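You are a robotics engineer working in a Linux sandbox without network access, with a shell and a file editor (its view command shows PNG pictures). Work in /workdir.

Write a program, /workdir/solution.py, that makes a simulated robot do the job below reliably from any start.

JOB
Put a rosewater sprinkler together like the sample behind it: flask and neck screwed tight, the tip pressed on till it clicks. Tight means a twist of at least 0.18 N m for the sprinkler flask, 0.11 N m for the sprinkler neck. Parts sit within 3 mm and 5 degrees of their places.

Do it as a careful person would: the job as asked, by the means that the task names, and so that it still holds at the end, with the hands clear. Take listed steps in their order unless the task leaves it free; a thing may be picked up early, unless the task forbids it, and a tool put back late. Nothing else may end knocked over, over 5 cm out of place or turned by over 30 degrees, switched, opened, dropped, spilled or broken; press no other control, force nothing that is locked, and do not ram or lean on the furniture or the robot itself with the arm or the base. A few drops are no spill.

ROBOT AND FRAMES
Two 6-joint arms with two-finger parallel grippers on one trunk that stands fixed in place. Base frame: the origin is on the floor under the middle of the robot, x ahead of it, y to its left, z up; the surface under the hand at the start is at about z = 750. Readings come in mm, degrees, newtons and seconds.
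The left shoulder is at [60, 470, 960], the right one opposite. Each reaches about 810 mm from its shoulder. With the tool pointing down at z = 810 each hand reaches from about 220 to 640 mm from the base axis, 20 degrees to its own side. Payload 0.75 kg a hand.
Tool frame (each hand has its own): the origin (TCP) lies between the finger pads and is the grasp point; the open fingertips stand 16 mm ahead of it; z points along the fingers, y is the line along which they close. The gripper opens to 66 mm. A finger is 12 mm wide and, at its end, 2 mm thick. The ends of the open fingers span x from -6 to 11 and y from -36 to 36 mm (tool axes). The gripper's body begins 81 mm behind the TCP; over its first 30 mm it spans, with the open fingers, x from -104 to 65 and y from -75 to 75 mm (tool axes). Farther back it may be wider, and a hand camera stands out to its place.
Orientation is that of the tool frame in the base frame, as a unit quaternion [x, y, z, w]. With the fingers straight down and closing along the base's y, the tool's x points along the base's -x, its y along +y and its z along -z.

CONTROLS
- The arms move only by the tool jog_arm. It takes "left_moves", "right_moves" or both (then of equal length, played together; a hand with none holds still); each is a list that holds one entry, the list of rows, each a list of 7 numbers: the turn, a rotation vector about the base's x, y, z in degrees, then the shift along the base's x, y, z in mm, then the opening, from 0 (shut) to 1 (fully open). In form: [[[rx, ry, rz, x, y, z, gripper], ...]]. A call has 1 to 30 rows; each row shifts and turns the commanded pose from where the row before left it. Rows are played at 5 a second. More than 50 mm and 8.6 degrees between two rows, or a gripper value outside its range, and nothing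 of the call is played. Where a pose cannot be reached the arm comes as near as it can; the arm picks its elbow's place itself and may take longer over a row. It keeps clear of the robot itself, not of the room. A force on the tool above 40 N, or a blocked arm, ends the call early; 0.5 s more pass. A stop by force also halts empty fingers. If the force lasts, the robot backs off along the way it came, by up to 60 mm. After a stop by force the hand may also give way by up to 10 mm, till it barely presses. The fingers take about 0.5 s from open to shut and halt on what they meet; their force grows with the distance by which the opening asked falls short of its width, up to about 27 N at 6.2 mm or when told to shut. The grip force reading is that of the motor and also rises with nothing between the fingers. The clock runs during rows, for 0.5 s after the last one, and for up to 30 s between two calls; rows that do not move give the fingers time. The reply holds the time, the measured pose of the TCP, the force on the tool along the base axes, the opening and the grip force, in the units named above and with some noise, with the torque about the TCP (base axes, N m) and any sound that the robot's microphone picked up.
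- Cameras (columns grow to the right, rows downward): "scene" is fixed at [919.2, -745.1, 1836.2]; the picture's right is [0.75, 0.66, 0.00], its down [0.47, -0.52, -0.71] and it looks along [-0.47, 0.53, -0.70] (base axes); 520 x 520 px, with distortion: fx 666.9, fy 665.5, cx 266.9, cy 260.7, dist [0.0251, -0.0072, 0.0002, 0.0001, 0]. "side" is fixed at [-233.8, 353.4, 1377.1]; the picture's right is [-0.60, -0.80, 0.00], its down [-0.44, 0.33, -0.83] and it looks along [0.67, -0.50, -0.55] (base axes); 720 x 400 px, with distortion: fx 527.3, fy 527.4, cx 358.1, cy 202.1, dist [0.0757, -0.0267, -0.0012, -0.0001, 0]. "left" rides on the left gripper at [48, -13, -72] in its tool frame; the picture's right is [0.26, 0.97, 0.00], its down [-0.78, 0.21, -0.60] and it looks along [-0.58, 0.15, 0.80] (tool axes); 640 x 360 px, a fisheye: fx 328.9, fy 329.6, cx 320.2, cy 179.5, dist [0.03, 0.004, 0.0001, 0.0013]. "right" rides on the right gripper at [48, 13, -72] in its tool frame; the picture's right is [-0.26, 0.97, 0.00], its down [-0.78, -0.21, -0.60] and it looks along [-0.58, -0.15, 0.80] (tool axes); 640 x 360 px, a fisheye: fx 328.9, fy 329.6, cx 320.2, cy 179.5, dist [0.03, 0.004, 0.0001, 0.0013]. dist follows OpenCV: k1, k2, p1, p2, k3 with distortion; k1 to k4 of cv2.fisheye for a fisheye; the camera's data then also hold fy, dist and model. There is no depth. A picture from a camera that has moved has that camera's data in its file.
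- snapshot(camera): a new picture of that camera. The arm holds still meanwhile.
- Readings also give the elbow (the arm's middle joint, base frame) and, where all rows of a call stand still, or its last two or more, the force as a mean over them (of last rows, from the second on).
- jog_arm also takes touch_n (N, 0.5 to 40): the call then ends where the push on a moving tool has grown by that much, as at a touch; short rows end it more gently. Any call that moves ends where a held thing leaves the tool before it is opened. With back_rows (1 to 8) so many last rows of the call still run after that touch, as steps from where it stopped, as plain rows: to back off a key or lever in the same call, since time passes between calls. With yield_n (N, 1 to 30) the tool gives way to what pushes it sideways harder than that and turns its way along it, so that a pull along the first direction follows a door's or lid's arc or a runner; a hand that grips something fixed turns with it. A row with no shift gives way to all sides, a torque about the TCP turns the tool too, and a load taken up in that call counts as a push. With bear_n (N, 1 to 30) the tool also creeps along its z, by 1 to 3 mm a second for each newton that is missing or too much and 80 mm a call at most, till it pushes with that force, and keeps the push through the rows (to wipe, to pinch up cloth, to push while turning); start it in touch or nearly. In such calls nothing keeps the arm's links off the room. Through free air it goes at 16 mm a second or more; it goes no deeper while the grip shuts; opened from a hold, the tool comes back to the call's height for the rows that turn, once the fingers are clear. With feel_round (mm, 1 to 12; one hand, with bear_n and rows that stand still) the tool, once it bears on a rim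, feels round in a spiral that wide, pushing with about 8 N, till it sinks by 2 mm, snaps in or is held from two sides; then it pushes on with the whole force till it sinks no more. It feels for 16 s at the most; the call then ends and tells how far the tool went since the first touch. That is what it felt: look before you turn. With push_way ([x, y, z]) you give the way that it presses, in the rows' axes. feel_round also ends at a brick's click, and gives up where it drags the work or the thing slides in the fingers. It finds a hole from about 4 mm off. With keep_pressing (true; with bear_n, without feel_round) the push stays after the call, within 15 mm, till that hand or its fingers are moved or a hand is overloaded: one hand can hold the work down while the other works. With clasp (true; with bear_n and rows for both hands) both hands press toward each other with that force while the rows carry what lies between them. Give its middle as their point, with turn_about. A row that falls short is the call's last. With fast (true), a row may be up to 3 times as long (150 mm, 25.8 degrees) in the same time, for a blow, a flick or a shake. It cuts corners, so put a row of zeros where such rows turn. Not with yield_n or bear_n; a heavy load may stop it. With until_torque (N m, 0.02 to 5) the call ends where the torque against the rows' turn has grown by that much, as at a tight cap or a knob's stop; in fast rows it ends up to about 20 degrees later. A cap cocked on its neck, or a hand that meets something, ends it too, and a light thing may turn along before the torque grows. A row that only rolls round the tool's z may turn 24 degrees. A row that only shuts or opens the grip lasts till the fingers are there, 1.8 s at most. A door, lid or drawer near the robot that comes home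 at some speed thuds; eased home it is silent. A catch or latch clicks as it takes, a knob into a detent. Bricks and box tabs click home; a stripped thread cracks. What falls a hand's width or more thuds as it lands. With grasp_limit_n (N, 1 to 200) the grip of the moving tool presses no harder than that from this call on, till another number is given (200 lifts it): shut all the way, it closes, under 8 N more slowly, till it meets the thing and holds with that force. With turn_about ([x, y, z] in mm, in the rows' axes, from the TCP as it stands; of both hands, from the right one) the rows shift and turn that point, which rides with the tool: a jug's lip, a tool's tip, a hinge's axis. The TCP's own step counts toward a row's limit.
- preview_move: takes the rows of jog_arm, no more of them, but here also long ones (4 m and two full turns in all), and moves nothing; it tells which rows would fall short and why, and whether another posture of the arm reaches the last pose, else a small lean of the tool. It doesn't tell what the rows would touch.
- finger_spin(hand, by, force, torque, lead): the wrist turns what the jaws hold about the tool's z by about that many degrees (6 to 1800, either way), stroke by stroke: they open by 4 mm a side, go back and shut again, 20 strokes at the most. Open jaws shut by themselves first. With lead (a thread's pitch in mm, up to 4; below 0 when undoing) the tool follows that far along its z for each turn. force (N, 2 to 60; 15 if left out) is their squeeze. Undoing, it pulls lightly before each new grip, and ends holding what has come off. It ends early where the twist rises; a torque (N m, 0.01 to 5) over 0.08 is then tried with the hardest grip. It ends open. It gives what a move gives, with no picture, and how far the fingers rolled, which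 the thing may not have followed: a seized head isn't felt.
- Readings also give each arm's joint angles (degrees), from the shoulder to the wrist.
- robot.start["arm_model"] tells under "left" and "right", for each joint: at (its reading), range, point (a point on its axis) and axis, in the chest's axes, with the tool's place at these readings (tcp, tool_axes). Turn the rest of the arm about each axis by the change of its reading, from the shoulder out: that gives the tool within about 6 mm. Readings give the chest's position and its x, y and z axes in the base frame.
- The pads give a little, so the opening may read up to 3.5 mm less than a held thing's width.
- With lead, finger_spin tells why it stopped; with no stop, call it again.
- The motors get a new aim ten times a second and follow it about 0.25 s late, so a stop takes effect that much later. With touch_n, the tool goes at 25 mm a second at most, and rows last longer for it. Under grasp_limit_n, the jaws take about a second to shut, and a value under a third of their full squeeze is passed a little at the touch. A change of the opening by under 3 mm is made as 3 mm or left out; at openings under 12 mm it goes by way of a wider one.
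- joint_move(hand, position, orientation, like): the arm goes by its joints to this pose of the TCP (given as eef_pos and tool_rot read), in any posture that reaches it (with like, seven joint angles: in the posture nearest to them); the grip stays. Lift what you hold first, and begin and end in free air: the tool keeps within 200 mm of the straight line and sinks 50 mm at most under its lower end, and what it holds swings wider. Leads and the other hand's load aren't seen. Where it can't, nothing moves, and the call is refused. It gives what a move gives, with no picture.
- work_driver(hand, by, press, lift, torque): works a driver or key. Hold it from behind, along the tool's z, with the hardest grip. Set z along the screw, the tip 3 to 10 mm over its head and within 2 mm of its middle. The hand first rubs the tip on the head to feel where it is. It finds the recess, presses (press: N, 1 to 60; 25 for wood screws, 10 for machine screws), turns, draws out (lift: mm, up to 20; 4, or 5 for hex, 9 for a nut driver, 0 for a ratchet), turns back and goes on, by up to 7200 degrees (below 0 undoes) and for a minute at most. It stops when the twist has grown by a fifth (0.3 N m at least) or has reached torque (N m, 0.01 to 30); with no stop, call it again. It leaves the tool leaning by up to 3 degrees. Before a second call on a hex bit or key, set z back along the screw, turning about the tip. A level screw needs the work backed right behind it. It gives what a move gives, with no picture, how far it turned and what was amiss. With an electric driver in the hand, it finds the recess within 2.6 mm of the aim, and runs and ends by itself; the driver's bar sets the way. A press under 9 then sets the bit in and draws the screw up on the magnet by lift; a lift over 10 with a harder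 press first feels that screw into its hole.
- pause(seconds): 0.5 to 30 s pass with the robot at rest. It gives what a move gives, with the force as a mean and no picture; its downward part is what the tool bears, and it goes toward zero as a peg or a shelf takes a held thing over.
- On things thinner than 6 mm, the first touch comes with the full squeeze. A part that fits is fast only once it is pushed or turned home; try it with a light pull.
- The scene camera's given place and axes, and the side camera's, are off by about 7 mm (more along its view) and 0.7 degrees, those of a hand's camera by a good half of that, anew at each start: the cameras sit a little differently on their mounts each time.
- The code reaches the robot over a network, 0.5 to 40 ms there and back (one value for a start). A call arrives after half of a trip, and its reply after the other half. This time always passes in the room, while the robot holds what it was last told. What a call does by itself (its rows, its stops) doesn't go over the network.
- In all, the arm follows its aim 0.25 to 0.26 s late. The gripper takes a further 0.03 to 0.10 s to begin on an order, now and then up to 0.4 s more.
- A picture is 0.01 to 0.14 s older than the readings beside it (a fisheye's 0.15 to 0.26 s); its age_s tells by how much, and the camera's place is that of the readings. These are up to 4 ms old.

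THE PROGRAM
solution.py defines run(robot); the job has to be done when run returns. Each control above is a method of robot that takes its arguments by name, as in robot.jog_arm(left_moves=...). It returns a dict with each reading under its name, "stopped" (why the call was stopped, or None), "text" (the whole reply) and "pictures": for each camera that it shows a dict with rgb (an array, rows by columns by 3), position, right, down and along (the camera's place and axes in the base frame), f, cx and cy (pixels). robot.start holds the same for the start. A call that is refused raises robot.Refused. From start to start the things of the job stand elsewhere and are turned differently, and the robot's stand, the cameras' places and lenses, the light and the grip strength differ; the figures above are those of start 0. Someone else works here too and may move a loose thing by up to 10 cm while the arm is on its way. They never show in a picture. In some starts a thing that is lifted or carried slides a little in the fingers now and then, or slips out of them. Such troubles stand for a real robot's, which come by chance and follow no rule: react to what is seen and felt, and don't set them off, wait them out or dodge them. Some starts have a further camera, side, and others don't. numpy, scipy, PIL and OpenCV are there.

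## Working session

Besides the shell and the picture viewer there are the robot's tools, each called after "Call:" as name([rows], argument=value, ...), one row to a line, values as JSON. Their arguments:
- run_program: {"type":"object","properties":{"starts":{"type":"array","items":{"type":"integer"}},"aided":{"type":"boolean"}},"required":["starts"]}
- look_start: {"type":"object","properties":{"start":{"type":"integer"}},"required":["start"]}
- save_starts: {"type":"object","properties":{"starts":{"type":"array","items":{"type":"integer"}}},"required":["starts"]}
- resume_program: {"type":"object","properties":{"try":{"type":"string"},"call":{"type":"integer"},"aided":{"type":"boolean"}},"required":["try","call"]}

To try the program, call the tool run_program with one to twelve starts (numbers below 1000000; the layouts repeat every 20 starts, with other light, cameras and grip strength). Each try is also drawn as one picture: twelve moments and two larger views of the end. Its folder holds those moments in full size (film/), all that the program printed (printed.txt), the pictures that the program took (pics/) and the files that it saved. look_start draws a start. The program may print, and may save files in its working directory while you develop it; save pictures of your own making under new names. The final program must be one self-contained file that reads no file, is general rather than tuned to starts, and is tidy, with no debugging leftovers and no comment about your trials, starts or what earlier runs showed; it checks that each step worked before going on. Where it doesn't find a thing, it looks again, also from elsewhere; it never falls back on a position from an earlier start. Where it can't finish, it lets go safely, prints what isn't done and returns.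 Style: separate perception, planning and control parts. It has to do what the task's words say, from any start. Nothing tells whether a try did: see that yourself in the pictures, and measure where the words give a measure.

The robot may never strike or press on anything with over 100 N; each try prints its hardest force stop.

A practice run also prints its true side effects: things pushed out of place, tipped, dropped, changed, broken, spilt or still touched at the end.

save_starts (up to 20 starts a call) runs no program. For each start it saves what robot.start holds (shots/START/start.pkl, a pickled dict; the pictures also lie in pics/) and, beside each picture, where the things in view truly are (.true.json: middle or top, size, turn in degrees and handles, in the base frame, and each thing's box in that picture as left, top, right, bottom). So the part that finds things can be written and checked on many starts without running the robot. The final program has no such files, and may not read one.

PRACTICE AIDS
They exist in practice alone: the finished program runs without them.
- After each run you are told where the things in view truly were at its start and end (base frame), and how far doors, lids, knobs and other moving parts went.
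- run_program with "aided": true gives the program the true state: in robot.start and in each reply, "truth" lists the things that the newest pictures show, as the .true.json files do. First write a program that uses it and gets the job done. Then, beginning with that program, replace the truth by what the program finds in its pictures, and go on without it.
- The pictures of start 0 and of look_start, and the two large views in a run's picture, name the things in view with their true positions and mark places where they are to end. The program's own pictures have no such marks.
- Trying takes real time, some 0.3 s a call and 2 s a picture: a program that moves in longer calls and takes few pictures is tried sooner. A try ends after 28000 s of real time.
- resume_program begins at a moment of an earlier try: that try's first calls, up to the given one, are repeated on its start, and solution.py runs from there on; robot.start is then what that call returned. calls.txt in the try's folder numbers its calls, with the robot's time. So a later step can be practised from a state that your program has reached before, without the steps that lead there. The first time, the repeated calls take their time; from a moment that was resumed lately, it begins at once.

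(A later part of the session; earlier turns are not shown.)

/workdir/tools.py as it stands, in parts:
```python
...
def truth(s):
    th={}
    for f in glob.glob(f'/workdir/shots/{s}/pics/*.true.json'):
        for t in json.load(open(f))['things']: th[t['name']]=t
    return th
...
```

View /workdir/v/a.png

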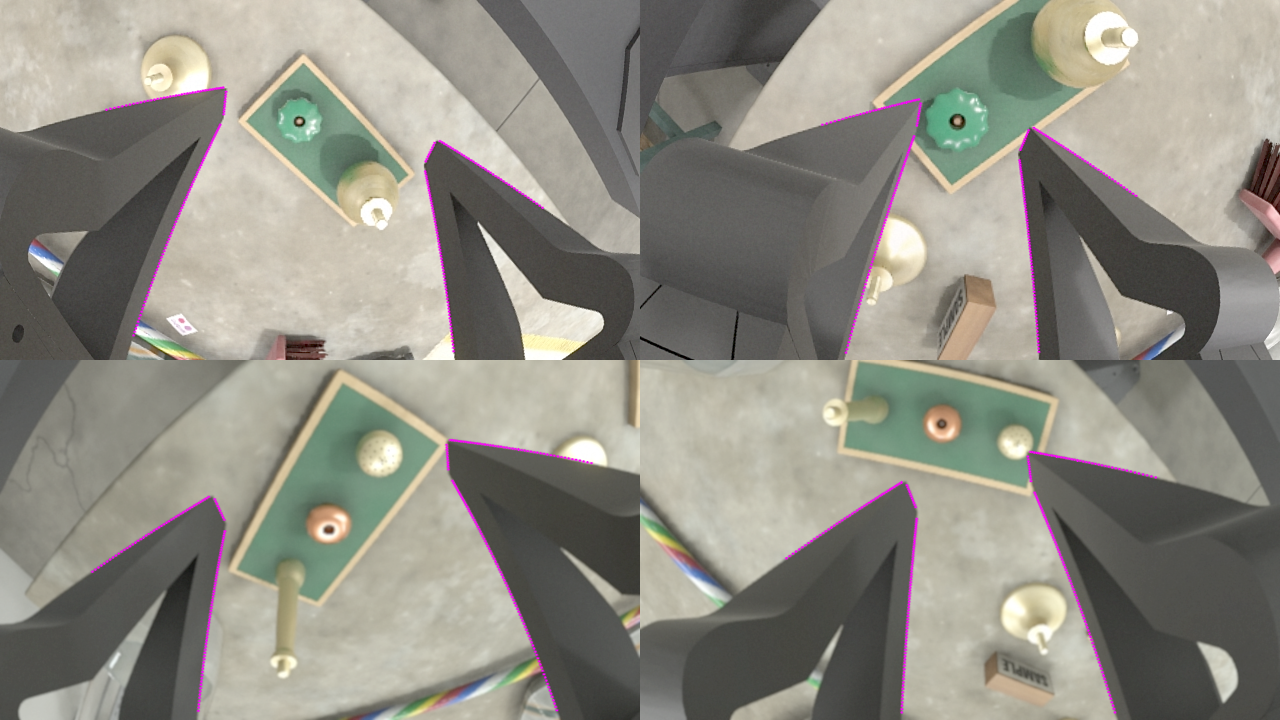

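```bash
cd /workdir && ls -la && wc -l *.py && cat mk.sh && cat devlib.py kin.py cam.py
```

```text
total 592
drwxr-xr-x  7 agent agent   4096 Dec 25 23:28 .
drwxr-xr-x 22 root  root    4096 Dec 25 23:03 ..
-rw-r--r--  1 agent agent    791 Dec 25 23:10 an1.py
-rw-r--r--  1 agent agent   1649 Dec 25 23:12 an2.py
-rw-r--r--  1 agent agent   1554 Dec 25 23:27 armfit.py
-rw-r--r--  1 agent agent   5310 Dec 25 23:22 bundle.py
-rw-r--r--  1 agent agent   1473 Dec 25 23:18 cam.py
-rw-r--r--  1 agent agent    763 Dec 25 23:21 col.py
-rw-r--r--  1 agent agent   1853 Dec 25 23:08 devlib.py
-rw-r--r--  1 agent agent   1147 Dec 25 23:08 e1.py
-rw-r--r--  1 agent agent    447 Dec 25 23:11 e2.py
-rw-r--r--  1 agent agent   2279 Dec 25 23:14 e3.py
-rw-r--r--  1 agent agent   1459 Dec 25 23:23 e4.py
-rw-r--r--  1 agent agent   3887 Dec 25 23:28 fingerfit.py
-rw-r--r--  1 agent agent   4156 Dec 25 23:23 fit004.pkl
-rw-r--r--  1 agent agent    880 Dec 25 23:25 fitset.py
-rw-r--r--  1 agent agent 230528 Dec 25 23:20 fm_left.npy
-rw-r--r--  1 agent agent 230528 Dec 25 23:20 fm_right.npy
-rw-r--r--  1 agent agent   1173 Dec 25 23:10 kin.py
-rwxr-xr-x  1 agent agent     44 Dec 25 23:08 mk.sh
-rw-r--r--  1 agent agent   7294 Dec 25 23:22 off.py
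drwxr-xr-x  2 agent agent   4096 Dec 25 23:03 pics
-rw-r--r--  1 agent agent   1348 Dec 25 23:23 prof.pkl
-rw-r--r--  1 agent agent    883 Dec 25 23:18 rect.py
drwxr-xr-x  9 agent agent   4096 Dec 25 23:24 runs
-rw-r--r--  1 agent agent   4689 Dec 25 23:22 shapes.py
drwxr-xr-x 22 agent agent   4096 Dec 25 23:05 shots
-rw-r--r--  1 agent agent   4485 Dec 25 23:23 solution.py
drwxr-xr-x  3 agent agent   4096 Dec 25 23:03 start0
-rw-r--r--  1 agent agent    842 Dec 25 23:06 tools.py
drwxr-xr-x  2 agent agent   4096 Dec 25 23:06 v
   16 an1.py
   30 an2.py
   26 armfit.py
   85 bundle.py
   25 cam.py
   15 col.py
   32 devlib.py
   20 e1.py
   11 e2.py
   36 e3.py
   22 e4.py
   52 fingerfit.py
   17 fitset.py
   24 kin.py
  108 off.py
   14 rect.py
   62 shapes.py
   78 solution.py
   18 tools.py
  691 total
#!/bin/bash
cat "$@" > /workdir/solution.py
import numpy as np, pickle, os, time
from scipy.spatial.transform import Rotation as Rot
np.set_printoptions(precision=2,suppress=True,linewidth=200)
DOWN=np.diag([-1.,1.,-1.])
def rot(axis,deg): return Rot.from_rotvec(np.radians(deg)*np.eye(3)['xyz'.index(axis)]).as_matrix()
def rv(M): return np.degrees(Rot.from_matrix(M).as_rotvec())
class Dev:
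    def __init__(s,robot):
        s.r=robot; s.last=robot.start; s.log=[('start',{},robot.start)]
        s.cmd={h:s.pose(h) for h in ('left','right')}; s.g={h:min(1.,robot.start[h+'_finger_gap']/66) for h in ('left','right')}
    def pose(s,h): return np.array(s.last[h+'_eef_pos'],float),Rot.from_quat(s.last[h+'_tool_rot']).as_matrix()
    def call(s,name,**k):
        r=getattr(s.r,name)(**k); s.log.append((name,k,r))
        if 'left_eef_pos' in r: s.last=r
        return r
    def rows(s,h,p,R,g=None,step=40,astep=8,frm=None):
        p0,R0=frm or s.cmd[h]; d=np.array(p)-p0; w=rv(R@R0.T)
        n=int(max(1,np.ceil(np.linalg.norm(d)/step),np.ceil(np.linalg.norm(w)/astep)))
        if g is not None: s.g[h]=g
        s.cmd[h]=(np.array(p,float),R)
        return [[*map(float,w/n),*map(float,d/n),float(s.g[h])] for _ in range(n)]
    def go(s,h,p,R,g=None,step=40,astep=8,tail=0,frm=None,**k):
        rows=s.rows(h,p,R,g,step,astep,frm)+[[0,0,0,0,0,0,float(s.g[h])]]*tail
        while rows:
            r=s.call('jog_arm',**{h+'_moves':[rows[:30]]},**k); rows=rows[30:]
            if r['stopped']: break
        return r
    def show(s,h,tag=''):
        p,R=s.pose(h); c,C=s.cmd[h]; L=s.last
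        print(tag,h,'t',L['clock'],'pos',p,'err',p-c,'rot',rv(R@C.T),'F',L[h+'_force'],'T',L[h+'_torque'],'gap',L[h+'_finger_gap'],L[h+'_finger_force'],'stop',L['stopped'])
    def snap(s,c): return s.call('snapshot',camera=c)
    def dump(s,name='log.pkl'): pickle.dump(s.log,open(name,'wb'))
import numpy as np
from scipy.spatial.transform import Rotation as Rot
J=[0,1,3,4,5,6]
class Chain:
    def __init__(s,start,h):
        m=start['arm_model'][h]; s.at=np.array(m['at'])[J]; s.pt=np.array(m['point'])[J]+[0,0,960.]; s.ax=np.array(m['axis'])[J]; s.ax/=np.linalg.norm(s.ax,axis=1)[:,None]
        s.p=np.array(m['tcp'])+[0,0,960.]; s.R=Rot.from_matrix(np.array(m['tool_axes']).T).as_matrix()
    def fk(s,q,jac=False):
        R=np.eye(3); t=np.zeros(3); A=[];P=[]
        for i in range(6):
            A.append(R@s.ax[i]); P.append(R@s.pt[i]+t)
            Q=Rot.from_rotvec(s.ax[i]*np.radians(q[i]-s.at[i])).as_matrix()
            t=t+R@(s.pt[i]-Q@s.pt[i]); R=R@Q
        p=R@s.p+t; Rt=R@s.R
        if not jac: return p,Rt
        A=np.array(A);P=np.array(P)
        return p,Rt,np.vstack([np.cross(A,p-P).T*np.pi/180,A.T])
    def ik(s,p,R,q):
        q=np.array(q,float)
        for _ in range(30):
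            p0,R0,Jm=s.fk(q,True); e=np.r_[p-p0,np.degrees(Rot.from_matrix(R@R0.T).as_rotvec())]
            dq=np.linalg.lstsq(Jm,e,rcond=None)[0]; dq*=min(1,20/(np.abs(dq).max()+1e-9)); q+=dq
            if np.abs(dq).max()<1e-5: break
        return q
import numpy as np, cv2
from scipy.spatial.transform import Rotation as Rot
class Lens:
    def __init__(s,p):
        s.f=np.array([p['f'],p.get('fy',p['f'])]); s.c=np.array([p['cx'],p['cy']]); s.k=np.array(p.get('dist',[0]*5),float); s.fish=p.get('model')=='fisheye'
        s.h,s.w=p['rgb'].shape[:2]
    def project(s,X):
        X=np.asarray(X,float); k=s.k
        if s.fish:
            r=np.hypot(X[...,0],X[...,1])+1e-12; t=np.arctan2(r,X[...,2]); t2=t*t
            return X[...,:2]*(t*(1+t2*(k[0]+t2*(k[1]+t2*(k[2]+t2*k[3]))))/r)[...,None]*s.f+s.c
        u=X[...,:2]/np.maximum(X[...,2:],1e-6); x,y=u[...,0],u[...,1]; r2=np.minimum(x*x+y*y,2.); g=1+r2*(k[0]+r2*(k[1]+r2*k[4]))
        return np.stack([x*g+2*k[2]*x*y+k[3]*(r2+2*x*x),y*g+k[2]*(r2+2*y*y)+2*k[3]*x*y],-1)*s.f+s.c
    def ray(s,uv):
        d=(np.asarray(uv,float)-s.c)/s.f; k=s.k
        if s.fish:
            r=np.linalg.norm(d,axis=-1)+1e-12; t=r.copy()
            for _ in range(8): t2=t*t; t=r/(1+t2*(k[0]+t2*(k[1]+t2*(k[2]+t2*k[3]))))
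            return np.concatenate([d*(np.sin(t)/r)[...,None],np.cos(t)[...,None]],-1)
        u=d.copy()
        for _ in range(8):
            X=np.concatenate([u,np.ones_like(u[...,:1])],-1); u=u+d-(s.project(X)-s.c)/s.f
        X=np.concatenate([u,np.ones_like(u[...,:1])],-1); return X/np.linalg.norm(X,axis=-1,keepdims=True)
def campose(p):
    return np.array(p['position'],float),Rot.from_matrix(np.c_[p['right'],p['down'],p['along']]).as_matrix()
```

```bash
cd /workdir && cat shapes.py off.py tools.py
```

```text
import numpy as np
class Lathe:
    """Solid of revolution; profile (r,z) runs from the bottom to the top."""
    def __init__(s,profile,rings=()):
        s.p=np.array(profile,float); s.rings=rings; s.height=s.p[:,1].max(); s.radius=s.p[:,0].max()
    def outline(s,eye,step):
        p=np.vstack([[0,s.p[0,1]],s.p,[0,s.p[-1,1]]]); d=np.diff(p,axis=0); ln=np.linalg.norm(d,axis=1)+1e-9
        n=np.c_[d[:,1],-d[:,0]]/ln[:,None]; rho=np.hypot(*eye[:2])+1e-6; phi=np.arctan2(eye[1],eye[0])
        A=n[:,0]*rho; B=n[:,1]*(eye[2]-p[:-1,1])-n[:,0]*p[:-1,0]
        P=[];T=[];K=[];U=[];N=[]
        for i in range(1,len(p)-2):
            if abs(B[i])<abs(A[i]):
                m=max(1,int(round(ln[i]/step))); u=(np.arange(m)+.5)/m; rz=p[i]+u[:,None]*d[i]
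                for sg in (1,-1):
                    a=phi+sg*np.arccos(-B[i]/A[i]); c,sn=np.cos(a),np.sin(a)
                    P.append(np.c_[rz[:,0]*c,rz[:,0]*sn,rz[:,1]]); T.append(np.tile(sg*np.array([d[i,0]*c,d[i,0]*sn,d[i,1]])/ln[i],(m,1))); K.append(np.zeros(m)); U.append(i-1+u); N.append(np.tile([n[i,0]*c,n[i,0]*sn,n[i,1]],(m,1)))
        for i in range(1,len(p)-1):
            turn=np.arctan2(d[i-1,0]*d[i,1]-d[i-1,1]*d[i,0],d[i-1]@d[i])
            if turn<=0 or p[i,0]<.5: continue
            m=max(8,int(2*np.pi*p[i,0]/step)); a=(np.arange(m)+.5)/m*2*np.pi
            lo=A[i-1]*np.cos(a)+B[i-1]>0; hi=A[i]*np.cos(a)+B[i]>0
            keep=(lo!=hi)|(lo&hi&(turn>1.0)); a=a[keep]+phi; sg=np.where(hi[keep],1.,-1.)
            P.append(np.c_[p[i,0]*np.cos(a),p[i,0]*np.sin(a),np.full(len(a),p[i,1])]); T.append(sg[:,None]*np.c_[-np.sin(a),np.cos(a),0*a]); K.append((lo&hi)[keep]*1.); U.append(np.full(len(a),i-1.)); nn=np.where((lo&hi)[keep,None],[1.,0],n[i-1]+n[i]); N.append(np.c_[nn[:,0]*np.cos(a),nn[:,0]*np.sin(a),nn[:,1]])
        for r,z in s.rings:
            if eye[2]>z:
                m=max(8,int(2*np.pi*r/step)); a=(np.arange(m)+.5)/m*2*np.pi
                P.append(np.c_[r*np.cos(a),r*np.sin(a),np.full(m,z)]); T.append(np.c_[np.sin(a),-np.cos(a),0*a]); K.append(np.full(m,2.)); U.append(np.full(m,-1.)); N.append(-np.c_[np.cos(a),np.sin(a),0*a])
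        return np.vstack(P),np.vstack(T),np.concatenate(K).astype(int),np.concatenate(U),np.vstack(N)
    def hides(s,eye,X,grow=-.25):
        d=eye-X; L=np.linalg.norm(d,axis=1); d/=L[:,None]; out=np.zeros(len(X),bool)
        for (r0,z0),(r1,z1) in zip(s.p[:-1],s.p[1:]):
            if z1-z0<.05: continue
            dz=np.where(np.abs(d[:,2])<1e-6,1e-6,d[:,2]); ta=(z0+.02-X[:,2])/dz; tb=(z1-.02-X[:,2])/dz
            lo=np.maximum(np.minimum(ta,tb),.6); hi=np.minimum(np.maximum(ta,tb),L)
            k=(r1-r0)/(z1-z0); R0=r0+grow+k*(X[:,2]-z0); R1=k*dz
            a=d[:,0]**2+d[:,1]**2-R1**2; b=X[:,0]*d[:,0]+X[:,1]*d[:,1]-R0*R1; c=X[:,0]**2+X[:,1]**2-R0**2
            tm=np.clip(-b/np.where(a>1e-9,a,1e-9),lo,hi)
            f=np.minimum(np.minimum(*[a*t*t+2*b*t+c for t in (lo,hi)]),a*tm*tm+2*b*tm+c)
            out|=(lo<hi)&(f<0)
        return out
class Board:
    def __init__(s,length,width=90.,height=12.,rim=6.,felt=12.):
        s.half=np.array([length/2,width/2]); s.height=height; s.rim=rim; s.felt=felt; s.radius=np.linalg.norm(s.half)
    def outline(s,eye,step):
        P=[];T=[];K=[];N=[]; cor=np.array([[1,-1],[1,1],[-1,1],[-1,-1],[1,-1.]])
        for a,b in zip(cor[:-1],cor[1:]):
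            out=(a+b)/2; facing=eye[:2]@out>s.half@np.abs(out)
            for h,z,k in [(s.half-s.rim,s.felt,3),(s.half,s.height,1 if facing else 0)]+([(s.half,0,4)] if facing else []):
                L=np.linalg.norm((b-a)*h); m=max(3,int(L/step)); u=(np.arange(m)+.5)/m*.94+.03
                P.append(np.c_[(a+u[:,None]*(b-a))*h,np.full(m,z)]); T.append(np.tile(np.r_[(b-a)/2,0],(m,1))); K.append(np.full(m,k)); N.append(np.tile(np.r_[out,0],(m,1)))
        K=np.concatenate(K); return np.vstack(P),np.vstack(T),K,K*0.-1,np.vstack(N)
    def hides(s,eye,X,grow=-.3):
        d=eye-X; d=np.where(np.abs(d)<1e-9,1e-9,d); lo=np.r_[-s.half-grow,0]; hi=np.r_[s.half+grow,s.height-.3]
        ta=(lo-X)/d; tb=(hi-X)/d
        return np.maximum(np.minimum(ta,tb).max(1),0)<np.minimum(np.maximum(ta,tb).min(1),1)
PROFILES=dict(
 foot=[(36,0),(37,2),(37,5),(35,7.5),(26,13.5),(17,19.5),(12,24),(10,29),(9.3,34),(12,37),(12,38.5),(4,38.5),(4,65),(2.5,67)],
 flask=[(11,0),(11,4),(17,9),(23,16),(27,24),(29,34),(27.5,44),(23,54),(16,63),(11.5,68),(13,71),(13,72),(5,72),(5,90),(3.5,92)],
 bead=[(9,0),(14,3),(15.5,7),(14,11),(9,14)],
 collar=[(12,0),(18.5,3),(19.5,5.5),(18.5,8),(12,11)],
 neck=[(11,0),(12,8),(11,16),(8,23),(7.3,40),(6,84),(8,87),(8,89),(3.5,89),(3.5,97),(2.5,99)],
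 tip=[(8,0),(8,7),(12,12),(14,18),(13,24),(8,27.5),(3,28)])
# offline fitting of camera poses against the true scene
from tools import *; from cam import *; from shapes import *
import os
from scipy.ndimage import map_coordinates
np.set_printoptions(precision=2,suppress=True,linewidth=200)
NAMES={'sprinkler foot':'foot','sprinkler flask':'flask','copper bead':'bead','green petal collar':'collar','sprinkler neck':'neck','pierced sprinkler tip':'tip','long peg board':'long','small peg board':'small'}
PR={k:np.array(v,float) for k,v in PROFILES.items()}
if os.path.exists('/workdir/prof.pkl'): PR=pickle.load(open('/workdir/prof.pkl','rb'))
RINGS={'bead':[(4.7,14)],'collar':[(5.7,11)]}
MAT=dict(long=1,small=1,foot=2,flask=2,neck=2,tip=2,bead=3,collar=0)
BD=PR.get('board',np.array([11.5,6.,12.,0,0]))
def shape(n):
    if n=='long': return Board(180+BD[3],90+BD[4],*BD[:3])
    if n=='small': return Board(170+BD[3],90+BD[4],*BD[:3])
    return Lathe(PR[n],RINGS.get(n,()))
def Rz(a): return Rot.from_rotvec([0,0,np.radians(a)]).as_matrix()
def scene(th,sample=True):
    B=[]
    for n,t in th.items():
        if n in NAMES: B.append([NAMES[n],np.r_[t['centre'][:2],t['foot_top_z'][0]],Rz(t['yaw'])])
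        if n=='sample sprinkler' and sample:
            z=750.
            for k in ('foot','bead','flask','collar','neck','tip'):
                B.append([k,np.r_[t['centre'][:2],z],np.eye(3)]); z+=PR[k][-4,1] if k in('foot','flask','neck') else PR[k][-1,1]
    return B
def ramp(x,a,b): return np.clip((x-a)/(b-a),0,1)
def lab(rgb,sig=.7):
    f=rgb.astype(np.float32); x=np.log(cv2.GaussianBlur(f,(0,0),.8)+12); u=x[...,0]-x[...,1]; v=x[...,1]-x[...,2]; L=f.mean(2)
    m=(L>60)&(f.max(2)<245)&(np.abs(u-.03)<.1)&(np.abs(v-.1)<.11); u=u-np.median(u[m]); v=v-np.median(v[m]); L0=np.median(L[m])
    glare=ramp(x[...,:2].mean(2),np.log(min(1.45*L0,225)+12),np.log(min(1.8*L0,250)+12)); lit=ramp(L,25,45)
    green=ramp(-u,.12,.3); wood=ramp(u,.04,.13)*ramp(v,.03,.1)*lit
    brass=np.maximum(ramp(v,.06,.18)*ramp(u,-.35,-.15)*ramp(u,.22,.12)*lit,glare); copper=np.maximum(ramp(u,.12,.3),.7*glare)
    return cv2.cvtColor(cv2.GaussianBlur(f/255,(0,0),sig),cv2.COLOR_RGB2Lab)*np.float32([.6,1,1]),np.dstack([green,wood,brass,copper]).astype(np.float32)
def finger_mask(h):
    f='/workdir/fm_%s.npy'%h
    if not os.path.exists(f):
        g=np.median([load(s)['pictures'][h]['rgb'].mean(2) for s in range(20)],0)
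        m=cv2.morphologyEx((g<62).astype(np.uint8),cv2.MORPH_OPEN,np.ones((3,3))); m[:60]=0; m[:125,:90]=m[:125,:90]*(h=='left')
        np.save(f,cv2.dilate(m,cv2.getStructuringElement(cv2.MORPH_ELLIPSE,(25,25))))
    return np.load(f)
def contour(B,le,c,R,mask,px=3.5,maxd=600):
    S=[shape(b[0]) for b in B]; out=[]
    for i,(b,sh) in enumerate(zip(B,S)):
        eye=(c-b[1])@b[2]; dist=np.linalg.norm(eye-[0,0,sh.height/2])
        if dist>maxd: continue
        P,T,K,U,N=sh.outline(eye,px*dist/le.f[0]*(2 if b[0] in('long','small') else 1)); W=P@b[2].T+b[1]; Xc=(W-c)@R
        uv=le.project(Xc); ok=(Xc[:,2]>5)&(uv[:,0]>4)&(uv[:,0]<le.w-5)&(uv[:,1]>4)&(uv[:,1]<le.h-5)
        if mask is not None: ok[ok]&=mask[uv[ok,1].astype(int),uv[ok,0].astype(int)]==0
        if not ok.any(): continue
        for j,(b2,s2) in enumerate(zip(B,S)):
            ok[ok]&=~s2.hides((c-b2[1])@b2[2],(W[ok]-b2[1])@b2[2],*([] if j==i or b2[0] in('long','small') else [1.]))
        t=le.project(Xc+.1*T@b[2].T@R)-uv; t/=np.linalg.norm(t,axis=1)[:,None]+1e-12
        nn=np.c_[-t[:,1],t[:,0]]; nn*=np.sign(((le.project(Xc+.1*N@b[2].T@R)-uv)*nn).sum(1))[:,None]
        M=np.where(K==3,0,MAT[b[0]])
        out.append(dict(M=M[ok],N=N[ok],i=np.full(ok.sum(),i),P=P[ok],W=W[ok],uv=uv[ok],n=nn[ok],K=K[ok],U=U[ok]))
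    return {k:np.concatenate([o[k] for o in out]) for k in out[0]}
def sample(img,uv): return cv2.remap(img,uv[...,0].astype(np.float32),uv[...,1].astype(np.float32),cv2.INTER_LINEAR,borderMode=cv2.BORDER_REPLICATE)
def match(img,C,sig):
    t=np.arange(-3*sig-2.5,3*sig+2.6,.5); tg=np.c_[C['n'][:,1],-C['n'][:,0]]; uv=C['uv'][:,None]+t[None,:,None]*C['n'][:,None]; r=np.arange(len(uv))
    v=sum(sample(img[0],uv+k*tg[:,None]) for k in(-1,0,1))/3; m=sample(img[1],uv)[r,:,C['M']]
    g=np.linalg.norm(v[:,2:]-v[:,:-2],axis=2)[:,2:-2]; t=t[4:-4]; gate=.05+m[:,:-8]*(1-np.where(C['K']==1,.0,.7)[:,None]*m[:,8:])
    gate*=np.where(C['K']==1,.5,1)[:,None]
    pk=(g[:,1:-1]>=g[:,:-2])&(g[:,1:-1]>g[:,2:]); gm=g[:,1:-1]; q=pk*gm/(gm+5)*gate; sc=q*np.exp(-t**2/(2*sig**2))
    k=sc.argmax(1); a,b,c=g[r,k],g[r,k+1],g[r,k+2]
    return t[k]+.25*(a-c)/np.minimum(a-2*b+c,-1e-6)*(sc[r,k]>0),q[r,k]*np.where(C['K']==4,.3,1)
def coarse(img,C,rng=70):
    G=cv2.copyMakeBorder(cv2.GaussianBlur(img[1],(0,0),1.5),rng+5,rng+5,rng+5,rng+5,cv2.BORDER_REPLICATE); sc=0
    for uv,n,m,k in zip(C['uv'],C['n'],C['M'],C['K']):
        if k in(1,2): continue
        for sg in(1,-1):
            a=np.round(uv-sg*3*n).astype(int)+5; sc=sc+sg*G[a[1]:a[1]+2*rng+1:2,a[0]:a[0]+2*rng+1:2,m]
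    k=np.unravel_index(sc.argmax(),sc.shape); return np.array(k[::-1])*2.-rng
def perturb(c,R,x): return c+R@x[3:],R@Rot.from_rotvec(np.radians(x[:3])).as_matrix()
def refine(img,B,le,c,R,mask,sigs=(10,8,6,4,3,2,1.5,1.2,1),maxd=600):
    c0,R0=c,R
    for sig in sigs:
        C=contour(B,le,c,R,mask,maxd=maxd); t,w=match(img,C,sig)
        def f(x):
            cc,RR=perturb(c,R,x); return ((le.project((C['W']-cc)@RR)-C['uv'])*C['n']).sum(1)
        Jm=np.stack([f(e*1e-3)/1e-3 for e in np.eye(6)],1); x=np.zeros(6)
        for _ in range(6):
            ww=w/(1+((t-Jm@x)/(sig*.6))**2); H=Jm.T@(Jm*ww[:,None])+np.diag([1]*3+[.1]*3)*sig*.2; x=np.linalg.solve(H,Jm.T@(ww*t))
        c,R=perturb(c,R,x)
    return c,R,dict(n=len(t),fit=float(np.mean(w*(np.abs(t-Jm@x)<1.2))),sd=np.sqrt(np.diag(np.linalg.inv(H)))*.8,H=H)
def fit_picture(p,h,B,init=None,maxd=600):
    le=Lens(p); c,R=init or campose(p); img=lab(p['rgb']); mask=finger_mask(h) if h in('left','right') else None; res=[]
    for roll in (0,-4,4) if init is None else (0,):
        cc,RR=perturb(c,R,np.array([0,0,roll,0,0,0.]))
        C=contour(B,le,cc,RR,mask,6,maxd=maxd); sh=coarse(img,C,70 if init is None else 20)
        m=C['uv'].mean(0); Q=Rot.align_vectors([le.ray(m)],[le.ray(m+sh)])[0].as_matrix()
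        res.append(refine(img,B,le,cc,RR@Q,mask,maxd=maxd))
    return max(res,key=lambda r:r[2]['fit'])
def draw(p,h,B,c,R,sc=2):
    im=cv2.resize(p['rgb'],None,fx=sc,fy=sc,interpolation=cv2.INTER_CUBIC); C=contour(B,Lens(p),c,R,finger_mask(h) if h in('left','right') else None)
    for uv in C['uv']: cv2.circle(im,tuple(np.round(((uv+.5)*sc-.5)*8).astype(int)),6,(255,0,255),-1,cv2.LINE_AA,3)
    return im
def snaps(run):
    L=pickle.load(open(run+'/log.pkl','rb')); out=[]
    for n,k,r in L:
        if 'left_eef_pos' in r: last=r
        if n=='snapshot': out.append((k['camera'],r['pictures'][k['camera']],last))
    return L,out
if __name__=='__main__':
    L,S=snaps('runs/004_start0'); B=scene(truth(0)); F=[]; ims=[]
    for k,(h,p,r) in enumerate(S):
        c,R,info=fit_picture(p,h,B); c0,R0=campose(p); F.append((c,R))
        print(k,h,c-c0,np.degrees(Rot.from_matrix(R@R0.T).as_rotvec()),info['n'],round(info['fit'],2),info['sd']); ims.append(draw(p,h,B,c,R,1))
    pickle.dump(F,open('fit004.pkl','wb')); save('a',grid(ims[:12],3)); save('b',grid(ims[12:24],3))
import pickle, json, glob, numpy as np, cv2
def load(s): return pickle.load(open(f'/workdir/shots/{s}/start.pkl','rb'))
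def truth(s):
    th={}
    for f in glob.glob(f'/workdir/shots/{s}/pics/*.true.json'):
        for t in json.load(open(f))['things']: th[t['name']]=t
    return th
def boxes(s,cam):
    return {t['name']:t.get('box') for t in json.load(open(f'/workdir/shots/{s}/pics/000_{cam}.true.json'))['things']}
def save(name,rgb): cv2.imwrite('/workdir/v/'+name+'.png',cv2.cvtColor(np.ascontiguousarray(rgb),cv2.COLOR_RGB2BGR))
def grid(ims,n):
    h=max(i.shape[0] for i in ims); w=max(i.shape[1] for i in ims)
    rows=(len(ims)+n-1)//n
    out=np.zeros((rows*h,n*w,3),np.uint8)
    for k,i in enumerate(ims):
        if i.ndim==2: i=np.dstack([i]*3)
        out[k//n*h:k//n*h+i.shape[0],k%n*w:k%n*w+i.shape[1]]=i
    return out
```

View /workdir/start0/pics/000_scene.png

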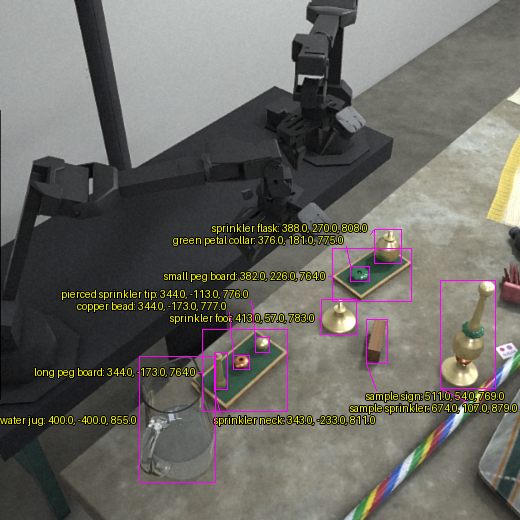

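```bash
cd /workdir && cat armfit.py fitset.py fingerfit.py e4.py; export OMP_NUM_THREADS=1; python3 - <<'E'
from tools import *
for s in range(20):
    t=truth(s); o=[]
    for n in ('sprinkler foot','sprinkler flask','green petal collar','pierced sprinkler tip','copper bead','sprinkler neck','sample sign','sample sprinkler','water jug'):
        o.append('%s(%d,%d)'%(n.split()[-1][:4],*t[n]['centre'][:2]) if n in t else '-')
    c=np.array(t['sprinkler foot']['centre'][:2]); print(s,' '.join(o),'L%d R%d'%(np.linalg.norm(c-[60,470]),np.linalg.norm(c-[60,-470])))
E
```

```text
from off import *; from kin import *
import sys
def data(run,h):
    L,S=snaps(run); F=pickle.load(open(run+'/fits.pkl','rb')); ch=Chain(L[0][2],h); D=[]
    for (hh,p,r),(_,c,R,info) in zip(S,F):
        if hh!=h: continue
        c0,R0=campose(p); tp=np.array(r[h+'_eef_pos']); tR=Rot.from_quat(r[h+'_tool_rot']).as_matrix(); q=ch.ik(tp,tR,np.array(r[h+'_joint angles'])[J])
        _,_,Jm=ch.fk(q,True); Jc=np.vstack([R0.T@Jm[3:],R0.T@(Jm[:3]+np.cross(Jm[3:].T,c0-tp).T*np.pi/180)])
        e=np.r_[np.degrees(Rot.from_matrix(R0.T@R).as_rotvec()),R0.T@(c-c0)]
        D.append(dict(q=q,Jc=Jc,e=e,info=info,R0=R0,c0=c0,tp=tp,tR=tR,Jm=Jm,c=c,R=R,p=p,r=r))
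    return D
if __name__=='__main__':
  for run in sys.argv[1:]:
    for h in('left','right'):
        D=[d for d in data(run,h)]
        w=np.ones(len(D))
        for it in range(5):
            H=np.diag(1/np.array([2.]*6+[.4]*3+[3]*3)**2); g=np.zeros(12)
            for d,ww in zip(D,w):
                A=np.c_[d['Jc'],np.eye(6)]; C=np.linalg.inv(d['info']['H'])*2+d['Jc']@d['Jc'].T*.2**2; W=np.linalg.inv(C); d['W']=W; d['A']=A; H+=ww*A.T@W@A; g+=ww*A.T@W@d['e']
            x=np.linalg.solve(H,g); chi=np.array([(d['e']-d['A']@x)@d['W']@(d['e']-d['A']@x) for d in D]); w=1/(1+chi/30)
        print(run,h,'off',x[:6],'mount',x[6:])
        if len(sys.argv)==2:
          for d,c in zip(D,chi):
            r=d['e']-d['A']@x; print('  q',d['q'].round(0),'dq',np.linalg.solve(d['Jc'],r),'pos',d['R0']@r[3:],round(d['info']['fit'],2),int(c))
        else: print('   chi',np.sort(chi).round(0))
import off,sys
from off import *
from bundle import body_list
from multiprocessing import Pool
def darkmask(rgb):
    f=cv2.GaussianBlur(rgb.astype(np.float32),(0,0),1.5); L=f.mean(2); L0=np.percentile(L,75)
    m=((L<.42*L0)&(f[...,1]-f[...,0]<9)).astype(np.uint8); m=cv2.morphologyEx(m,cv2.MORPH_OPEN,np.ones((5,5)))
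    n,lb,st,_=cv2.connectedComponentsWithStats(m); keep=[i for i in range(1,n) if st[i,4]>1500]
    return cv2.dilate(np.isin(lb,keep).astype(np.uint8),np.ones((11,11)))
def job(a):
    run,s=a; cv2.setNumThreads(1); L,S=snaps(run); B=body_list(truth(s%20)); out=[]
    for h,p,r in S:
        m=darkmask(p['rgb']); off.finger_mask=lambda h:m
        c,R,info=fit_picture(p,h,B,maxd=520); out.append((h,c,R,info))
    pickle.dump(out,open(run+'/fits.pkl','wb'))
if __name__=='__main__':
    Pool(2).map(job,[(r,int(r.split('start')[1])) for r in sys.argv[1:]])
from off import *; from kin import *
from armfit import data
# vertices of the finger at +y: tip far, tip near, far rail end, near outer edge end
V=np.array([[-6,0,16],[6,1.,16],[-12,0,-45],[20,16,-20.]]); EDGES=[(0,1,[0,0,1]),(0,2,[-1,0,0]),(1,3,[1,1,0])]
def fcontour(V,gap,le,c,R,px=3):
    out=[]
    for sg in(1,-1):
        W=(V+[0,gap/2,0])*[1,sg,1]; ctr=le.project((W.mean(0)-c)@R)
        for a,b,_ in EDGES:
            ua,ub=le.project((W[[a,b]]-c)@R); m=max(2,int(np.linalg.norm(ua-ub)/px)); f=np.linspace(.15,.85,m) if b==1 else np.linspace(.04,1,m)
            X=W[a]+f[:,None]*(W[b]-W[a]); uv=le.project((X-c)@R); t=le.project((X+1e-3*(W[b]-W[a])-c)@R)-uv; t/=np.linalg.norm(t,axis=1)[:,None]; n=np.c_[-t[:,1],t[:,0]]
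            n*=np.sign(np.median(((uv-ctr)*n).sum(1))); ok=(uv>6).all(1)&(uv[:,0]<633)&(uv[:,1]<353)
            out.append(dict(W=X[ok],uv=uv[ok],n=n[ok],f=f[ok],a=np.full(ok.sum(),a),b=np.full(ok.sum(),b),sg=np.full(ok.sum(),sg)))
    return {k:np.concatenate([o[k] for o in out]) for k in out[0]}
def fmatch(g,C,sig):
    t=np.arange(-3*sig-2.5,3*sig+2.6,.5); v=sample(g,C['uv'][:,None]+t[None,:,None]*C['n'][:,None]); r=np.arange(len(v))
    d=(v[:,2:]-v[:,:-2])[:,2:-2]; t=t[4:-4]; gm=d[:,1:-1]; pk=(gm>=d[:,:-2])&(gm>d[:,2:])&(gm>0)
    q=pk*gm/(np.abs(gm)+15)*ramp(v[:,:-8]/(v[:,8:]+1),.75,.45); sc=q*np.exp(-t**2/(2*sig**2)); k=sc.argmax(1); a,b,c=d[r,k],d[r,k+1],d[r,k+2]
    return t[k]+.25*(a-c)/np.minimum(a-2*b+c,-1e-6)*(sc[r,k]>0),q[r,k]
cams=[]
for run in ['runs/005_start%d'%s for s in(0,2,3,5)]:
    for h in('left','right'):
        D=data(run,h); w=np.ones(len(D))
        for it in range(5):
            H=np.diag(1/np.array([2.]*6+[.4]*3+[3]*3)**2); g=np.zeros(12)
            for d,ww in zip(D,w):
                A=np.c_[d['Jc'],np.eye(6)]; C=np.linalg.inv(d['info']['H'])*2+d['Jc']@d['Jc'].T*.1**2; W=np.linalg.inv(C); d['W']=W; d['A']=A; H+=ww*A.T@W@A; g+=ww*A.T@W@d['e']
            x=np.linalg.solve(H,g); chi=np.array([(d['e']-d['A']@x)@d['W']@(d['e']-d['A']@x) for d in D]); w=1/(1+chi/10)
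        c0=np.mean([(d['c0']-d['tp'])@d['tR'] for d in D],0); R0=Rot.from_matrix([d['tR'].T@d['R0'] for d in D]).mean().as_matrix()
        cams.append(dict(h=h,c0=c0,R0=R0,x=x[6:].copy(),x0=x[6:],Hp=np.linalg.inv(np.linalg.inv(H)[6:,6:]),pics=[(d['r'][h+'_finger_gap'],cv2.GaussianBlur(d['p']['rgb'].astype(np.float32).mean(2),(0,0),.7),d['p']) for d in D if d['r'][h+'_finger_gap']>30]))
le=Lens(D[0]['p'])
for sig in(15,12,8,6,4,3,2,1.5,1,1,1):
    n=12+6*len(cams); H=np.zeros((n,n)); g=np.zeros(n); md=[]
    for i,K in enumerate(cams):
        c,R=perturb(K['c0'],K['R0'],K['x']); o=12+6*i
        for gap,im,p in K['pics']:
            C=fcontour(V,gap,le,c,R); t,w=fmatch(im,C,sig); md.append(np.median(np.abs(t[w>.2]))); w=w/(1+(t/(.6*sig))**2)/1.5**2
            G=np.stack([((le.project((C['W']+e*1e-3-c)@R)-C['uv'])*C['n']).sum(1)/1e-3 for e in np.eye(3)],1); Jm=np.zeros((len(t),n)); r=np.arange(len(t))
            Jm[:,o:o+3]=-np.cross(C['W']-c,G)@R*np.pi/180; Jm[:,o+3:o+6]=-G@R; G[:,1]*=C['sg']
            for j in range(3): Jm[r,3*C['a']+j]+=G[:,j]*(1-C['f']); Jm[r,3*C['b']+j]+=G[:,j]*C['f']
            H+=Jm.T@(Jm*w[:,None]); g+=Jm.T@(w*t)
        H[o:o+6,o:o+6]+=K['Hp']; g[o:o+6]+=K['Hp']@(K['x0']-K['x'])
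    H[:12,:12]+=np.diag([.2]*8+[1e4,.2,.2,1e4]); x=np.linalg.solve(H,g); V+=x[:12].reshape(4,3)
    for i,K in enumerate(cams): K['x']+=x[12+6*i:18+6*i]
print(np.mean(md),V)
for K in cams: print(K['h'],K['x'],K['x']-K['x0'],np.sqrt(np.diag(np.linalg.inv(K['Hp']))))
ims=[]
for K,k in((cams[0],0),(cams[0],2),(cams[3],0),(cams[3],2)):
    gap,_,p=K['pics'][k]; im=(255*(p['rgb']/255.)**.6).astype(np.uint8); C=fcontour(V,gap,le,*perturb(K['c0'],K['R0'],K['x']))
    for uv in C['uv']: cv2.circle(im,tuple(np.round(uv*8).astype(int)),5,(255,0,255),-1,cv2.LINE_AA,3)
    ims.append(im)
save('a',grid(ims,2))
CAM={'left':np.array([48.5,-12.6,-72.6]),'right':np.array([48.5,12.6,-72.6])}
SH={'left':np.array([60,470.]),'right':np.array([60,-470.])}
def run(robot):
    d=Dev(robot); T={t['name']:np.array(t['centre'],float) for t in robot.start['truth']}
    rng=np.random.default_rng(int(T['sprinkler foot'].sum()))
    for h,o,b in (('left','right','small peg board'),('right','left','long peg board')):
        ch=Chain(robot.start,h); sg=1 if h=='left' else -1
        d.go(o,[d.cmd[o][0][0],d.cmd[o][0][1],1040],DOWN); d.go(o,[250,-sg*300,1080],DOWN)
        n=0
        while n<16:
            z=rng.uniform(895,1020); yaw=rng.uniform(-70,70)-sg*25; tilt=rng.choice([0,0,0,15,30,-15])
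            R=rot('z',yaw)@rot('y',-tilt)@DOWN
            v=R@np.array([-np.sin(np.radians(26)),0,np.cos(np.radians(26))]); c=T[b]+np.r_[rng.uniform(-20,20),-sg*rng.uniform(0,70),0]
            off=R@CAM[h]; p=c+v*(z+off[2]-c[2])/v[2]-off
            q=ch.ik(p,R,np.array(d.last[h+'_joint angles'])[J])
            if np.linalg.norm(ch.fk(q)[0]-p)>.1 or q[2]<25 or abs(q[4]-70)>48 or abs(q[5])>160 or abs(q[3])>80 or p[0]<200 or p[0]>430 or p[1]*sg<-40 or (h=='right' and p[1]<T['water jug'][1]+150): continue
            n+=1
            d.go(h,p,R,g=[1,1,.75,.5,.3,.15][n%6],tail=4); d.snap(h)
            if n%4==0:
                R2=rot('z',rng.choice([-4,4]))@R; d.go(h,p+rng.uniform(-6,6,3),R2,tail=3); d.snap(h)
        d.go(h,d.cmd[h][0],d.cmd[h][1],g=1)
    d.dump()
0 foot(413,57) flas(388,270) coll(376,181) tip(344,-113) bead(344,-173) neck(343,-233) sign(511,54) spri(674,107) jug(400,-400) L543 R634
1 foot(459,1) flas(420,269) coll(389,184) tip(335,-121) bead(362,-175) neck(389,-228) sign(582,54) spri(629,205) jug(400,-400) L615 R617
2 foot(459,79) flas(427,287) coll(406,200) tip(341,-64) bead(368,-118) neck(395,-172) sign(534,130) spri(592,290) jug(400,-350) L558 R678
3 foot(429,-29) flas(343,171) coll(332,81) tip(368,-132) bead(374,-192) neck(380,-251) sign(556,58) spri(654,84) jug(400,-450) L620 R575
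4 foot(462,-33) flas(432,221) coll(382,145) tip(328,-159) bead(350,-215) neck(372,-270) sign(527,163) spri(670,55) jug(400,-450) L643 R593
5 foot(413,-7) flas(458,203) coll(454,113) tip(442,-114) bead(452,-173) neck(462,-232) sign(548,106) spri(652,87) jug(400,-450) L593 R582
6 foot(417,101) flas(385,309) coll(332,236) tip(428,-10) bead(433,-69) neck(437,-129) sign(551,272) spri(683,199) jug(400,-300) L513 R673
7 foot(410,49) flas(312,281) coll(324,192) tip(344,-48) bead(347,-108) neck(350,-168) sign(547,79) spri(518,255) jug(350,-400) L547 R625
8 foot(569,9) flas(440,192) coll(447,102) tip(480,-131) bead(518,-178) neck(555,-225) sign(676,41) spri(736,165) jug(500,-450) L686 R698
9 foot(402,141) flas(389,360) coll(391,270) tip(410,-1) bead(401,-61) neck(391,-120) sign(526,193) spri(573,327) jug(350,-300) L474 R700
10 foot(452,0) flas(362,209) coll(387,123) tip(383,-156) bead(398,-214) neck(413,-272) sign(608,-13) spri(539,208) jug(400,-450) L612 R612
11 foot(465,100) flas(397,320) coll(411,231) tip(436,-14) bead(422,-73) neck(408,-131) sign(526,301) spri(735,232) jug(450,-300) L548 R699
12 foot(447,109) flas(326,222) coll(331,132) tip(386,-18) bead(399,-76) neck(411,-135) sign(472,297) spri(636,330) jug(400,-300) L529 R696
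13 foot(365,139) flas(339,361) coll(371,277) tip(407,-24) bead(398,-83) neck(388,-143) sign(487,206) spri(592,309) jug(350,-300) L450 R681
14 foot(513,-65) flas(458,142) coll(430,56) tip(420,-178) bead(427,-237) neck(434,-297) sign(599,83) spri(680,20) jug(450,-500) L701 R607
15 foot(445,125) flas(355,330) coll(371,241) tip(381,21) bead(400,-35) neck(420,-92) sign(533,271) spri(630,226) jug(400,-300) L516 R708
16 foot(458,61) flas(431,291) coll(448,202) tip(397,-24) bead(395,-84) neck(393,-144) sign(549,85) spri(619,196) jug(400,-350) L570 R663
17 foot(497,49) flas(365,230) coll(369,140) tip(483,-104) bead(458,-159) neck(433,-214) sign(691,58) spri(591,266) jug(450,-400) L606 R678
18 foot(428,-50) flas(419,161) coll(417,71) tip(362,-168) bead(381,-225) neck(401,-281) sign(550,56) spri(651,107) jug(400,-450) L637 R558
19 foot(457,54) flas(426,262) coll(440,173) tip(361,-64) bead(347,-123) neck(334,-181) sign(549,170) spri(604,304) jug(400,-350) L575 R657
```

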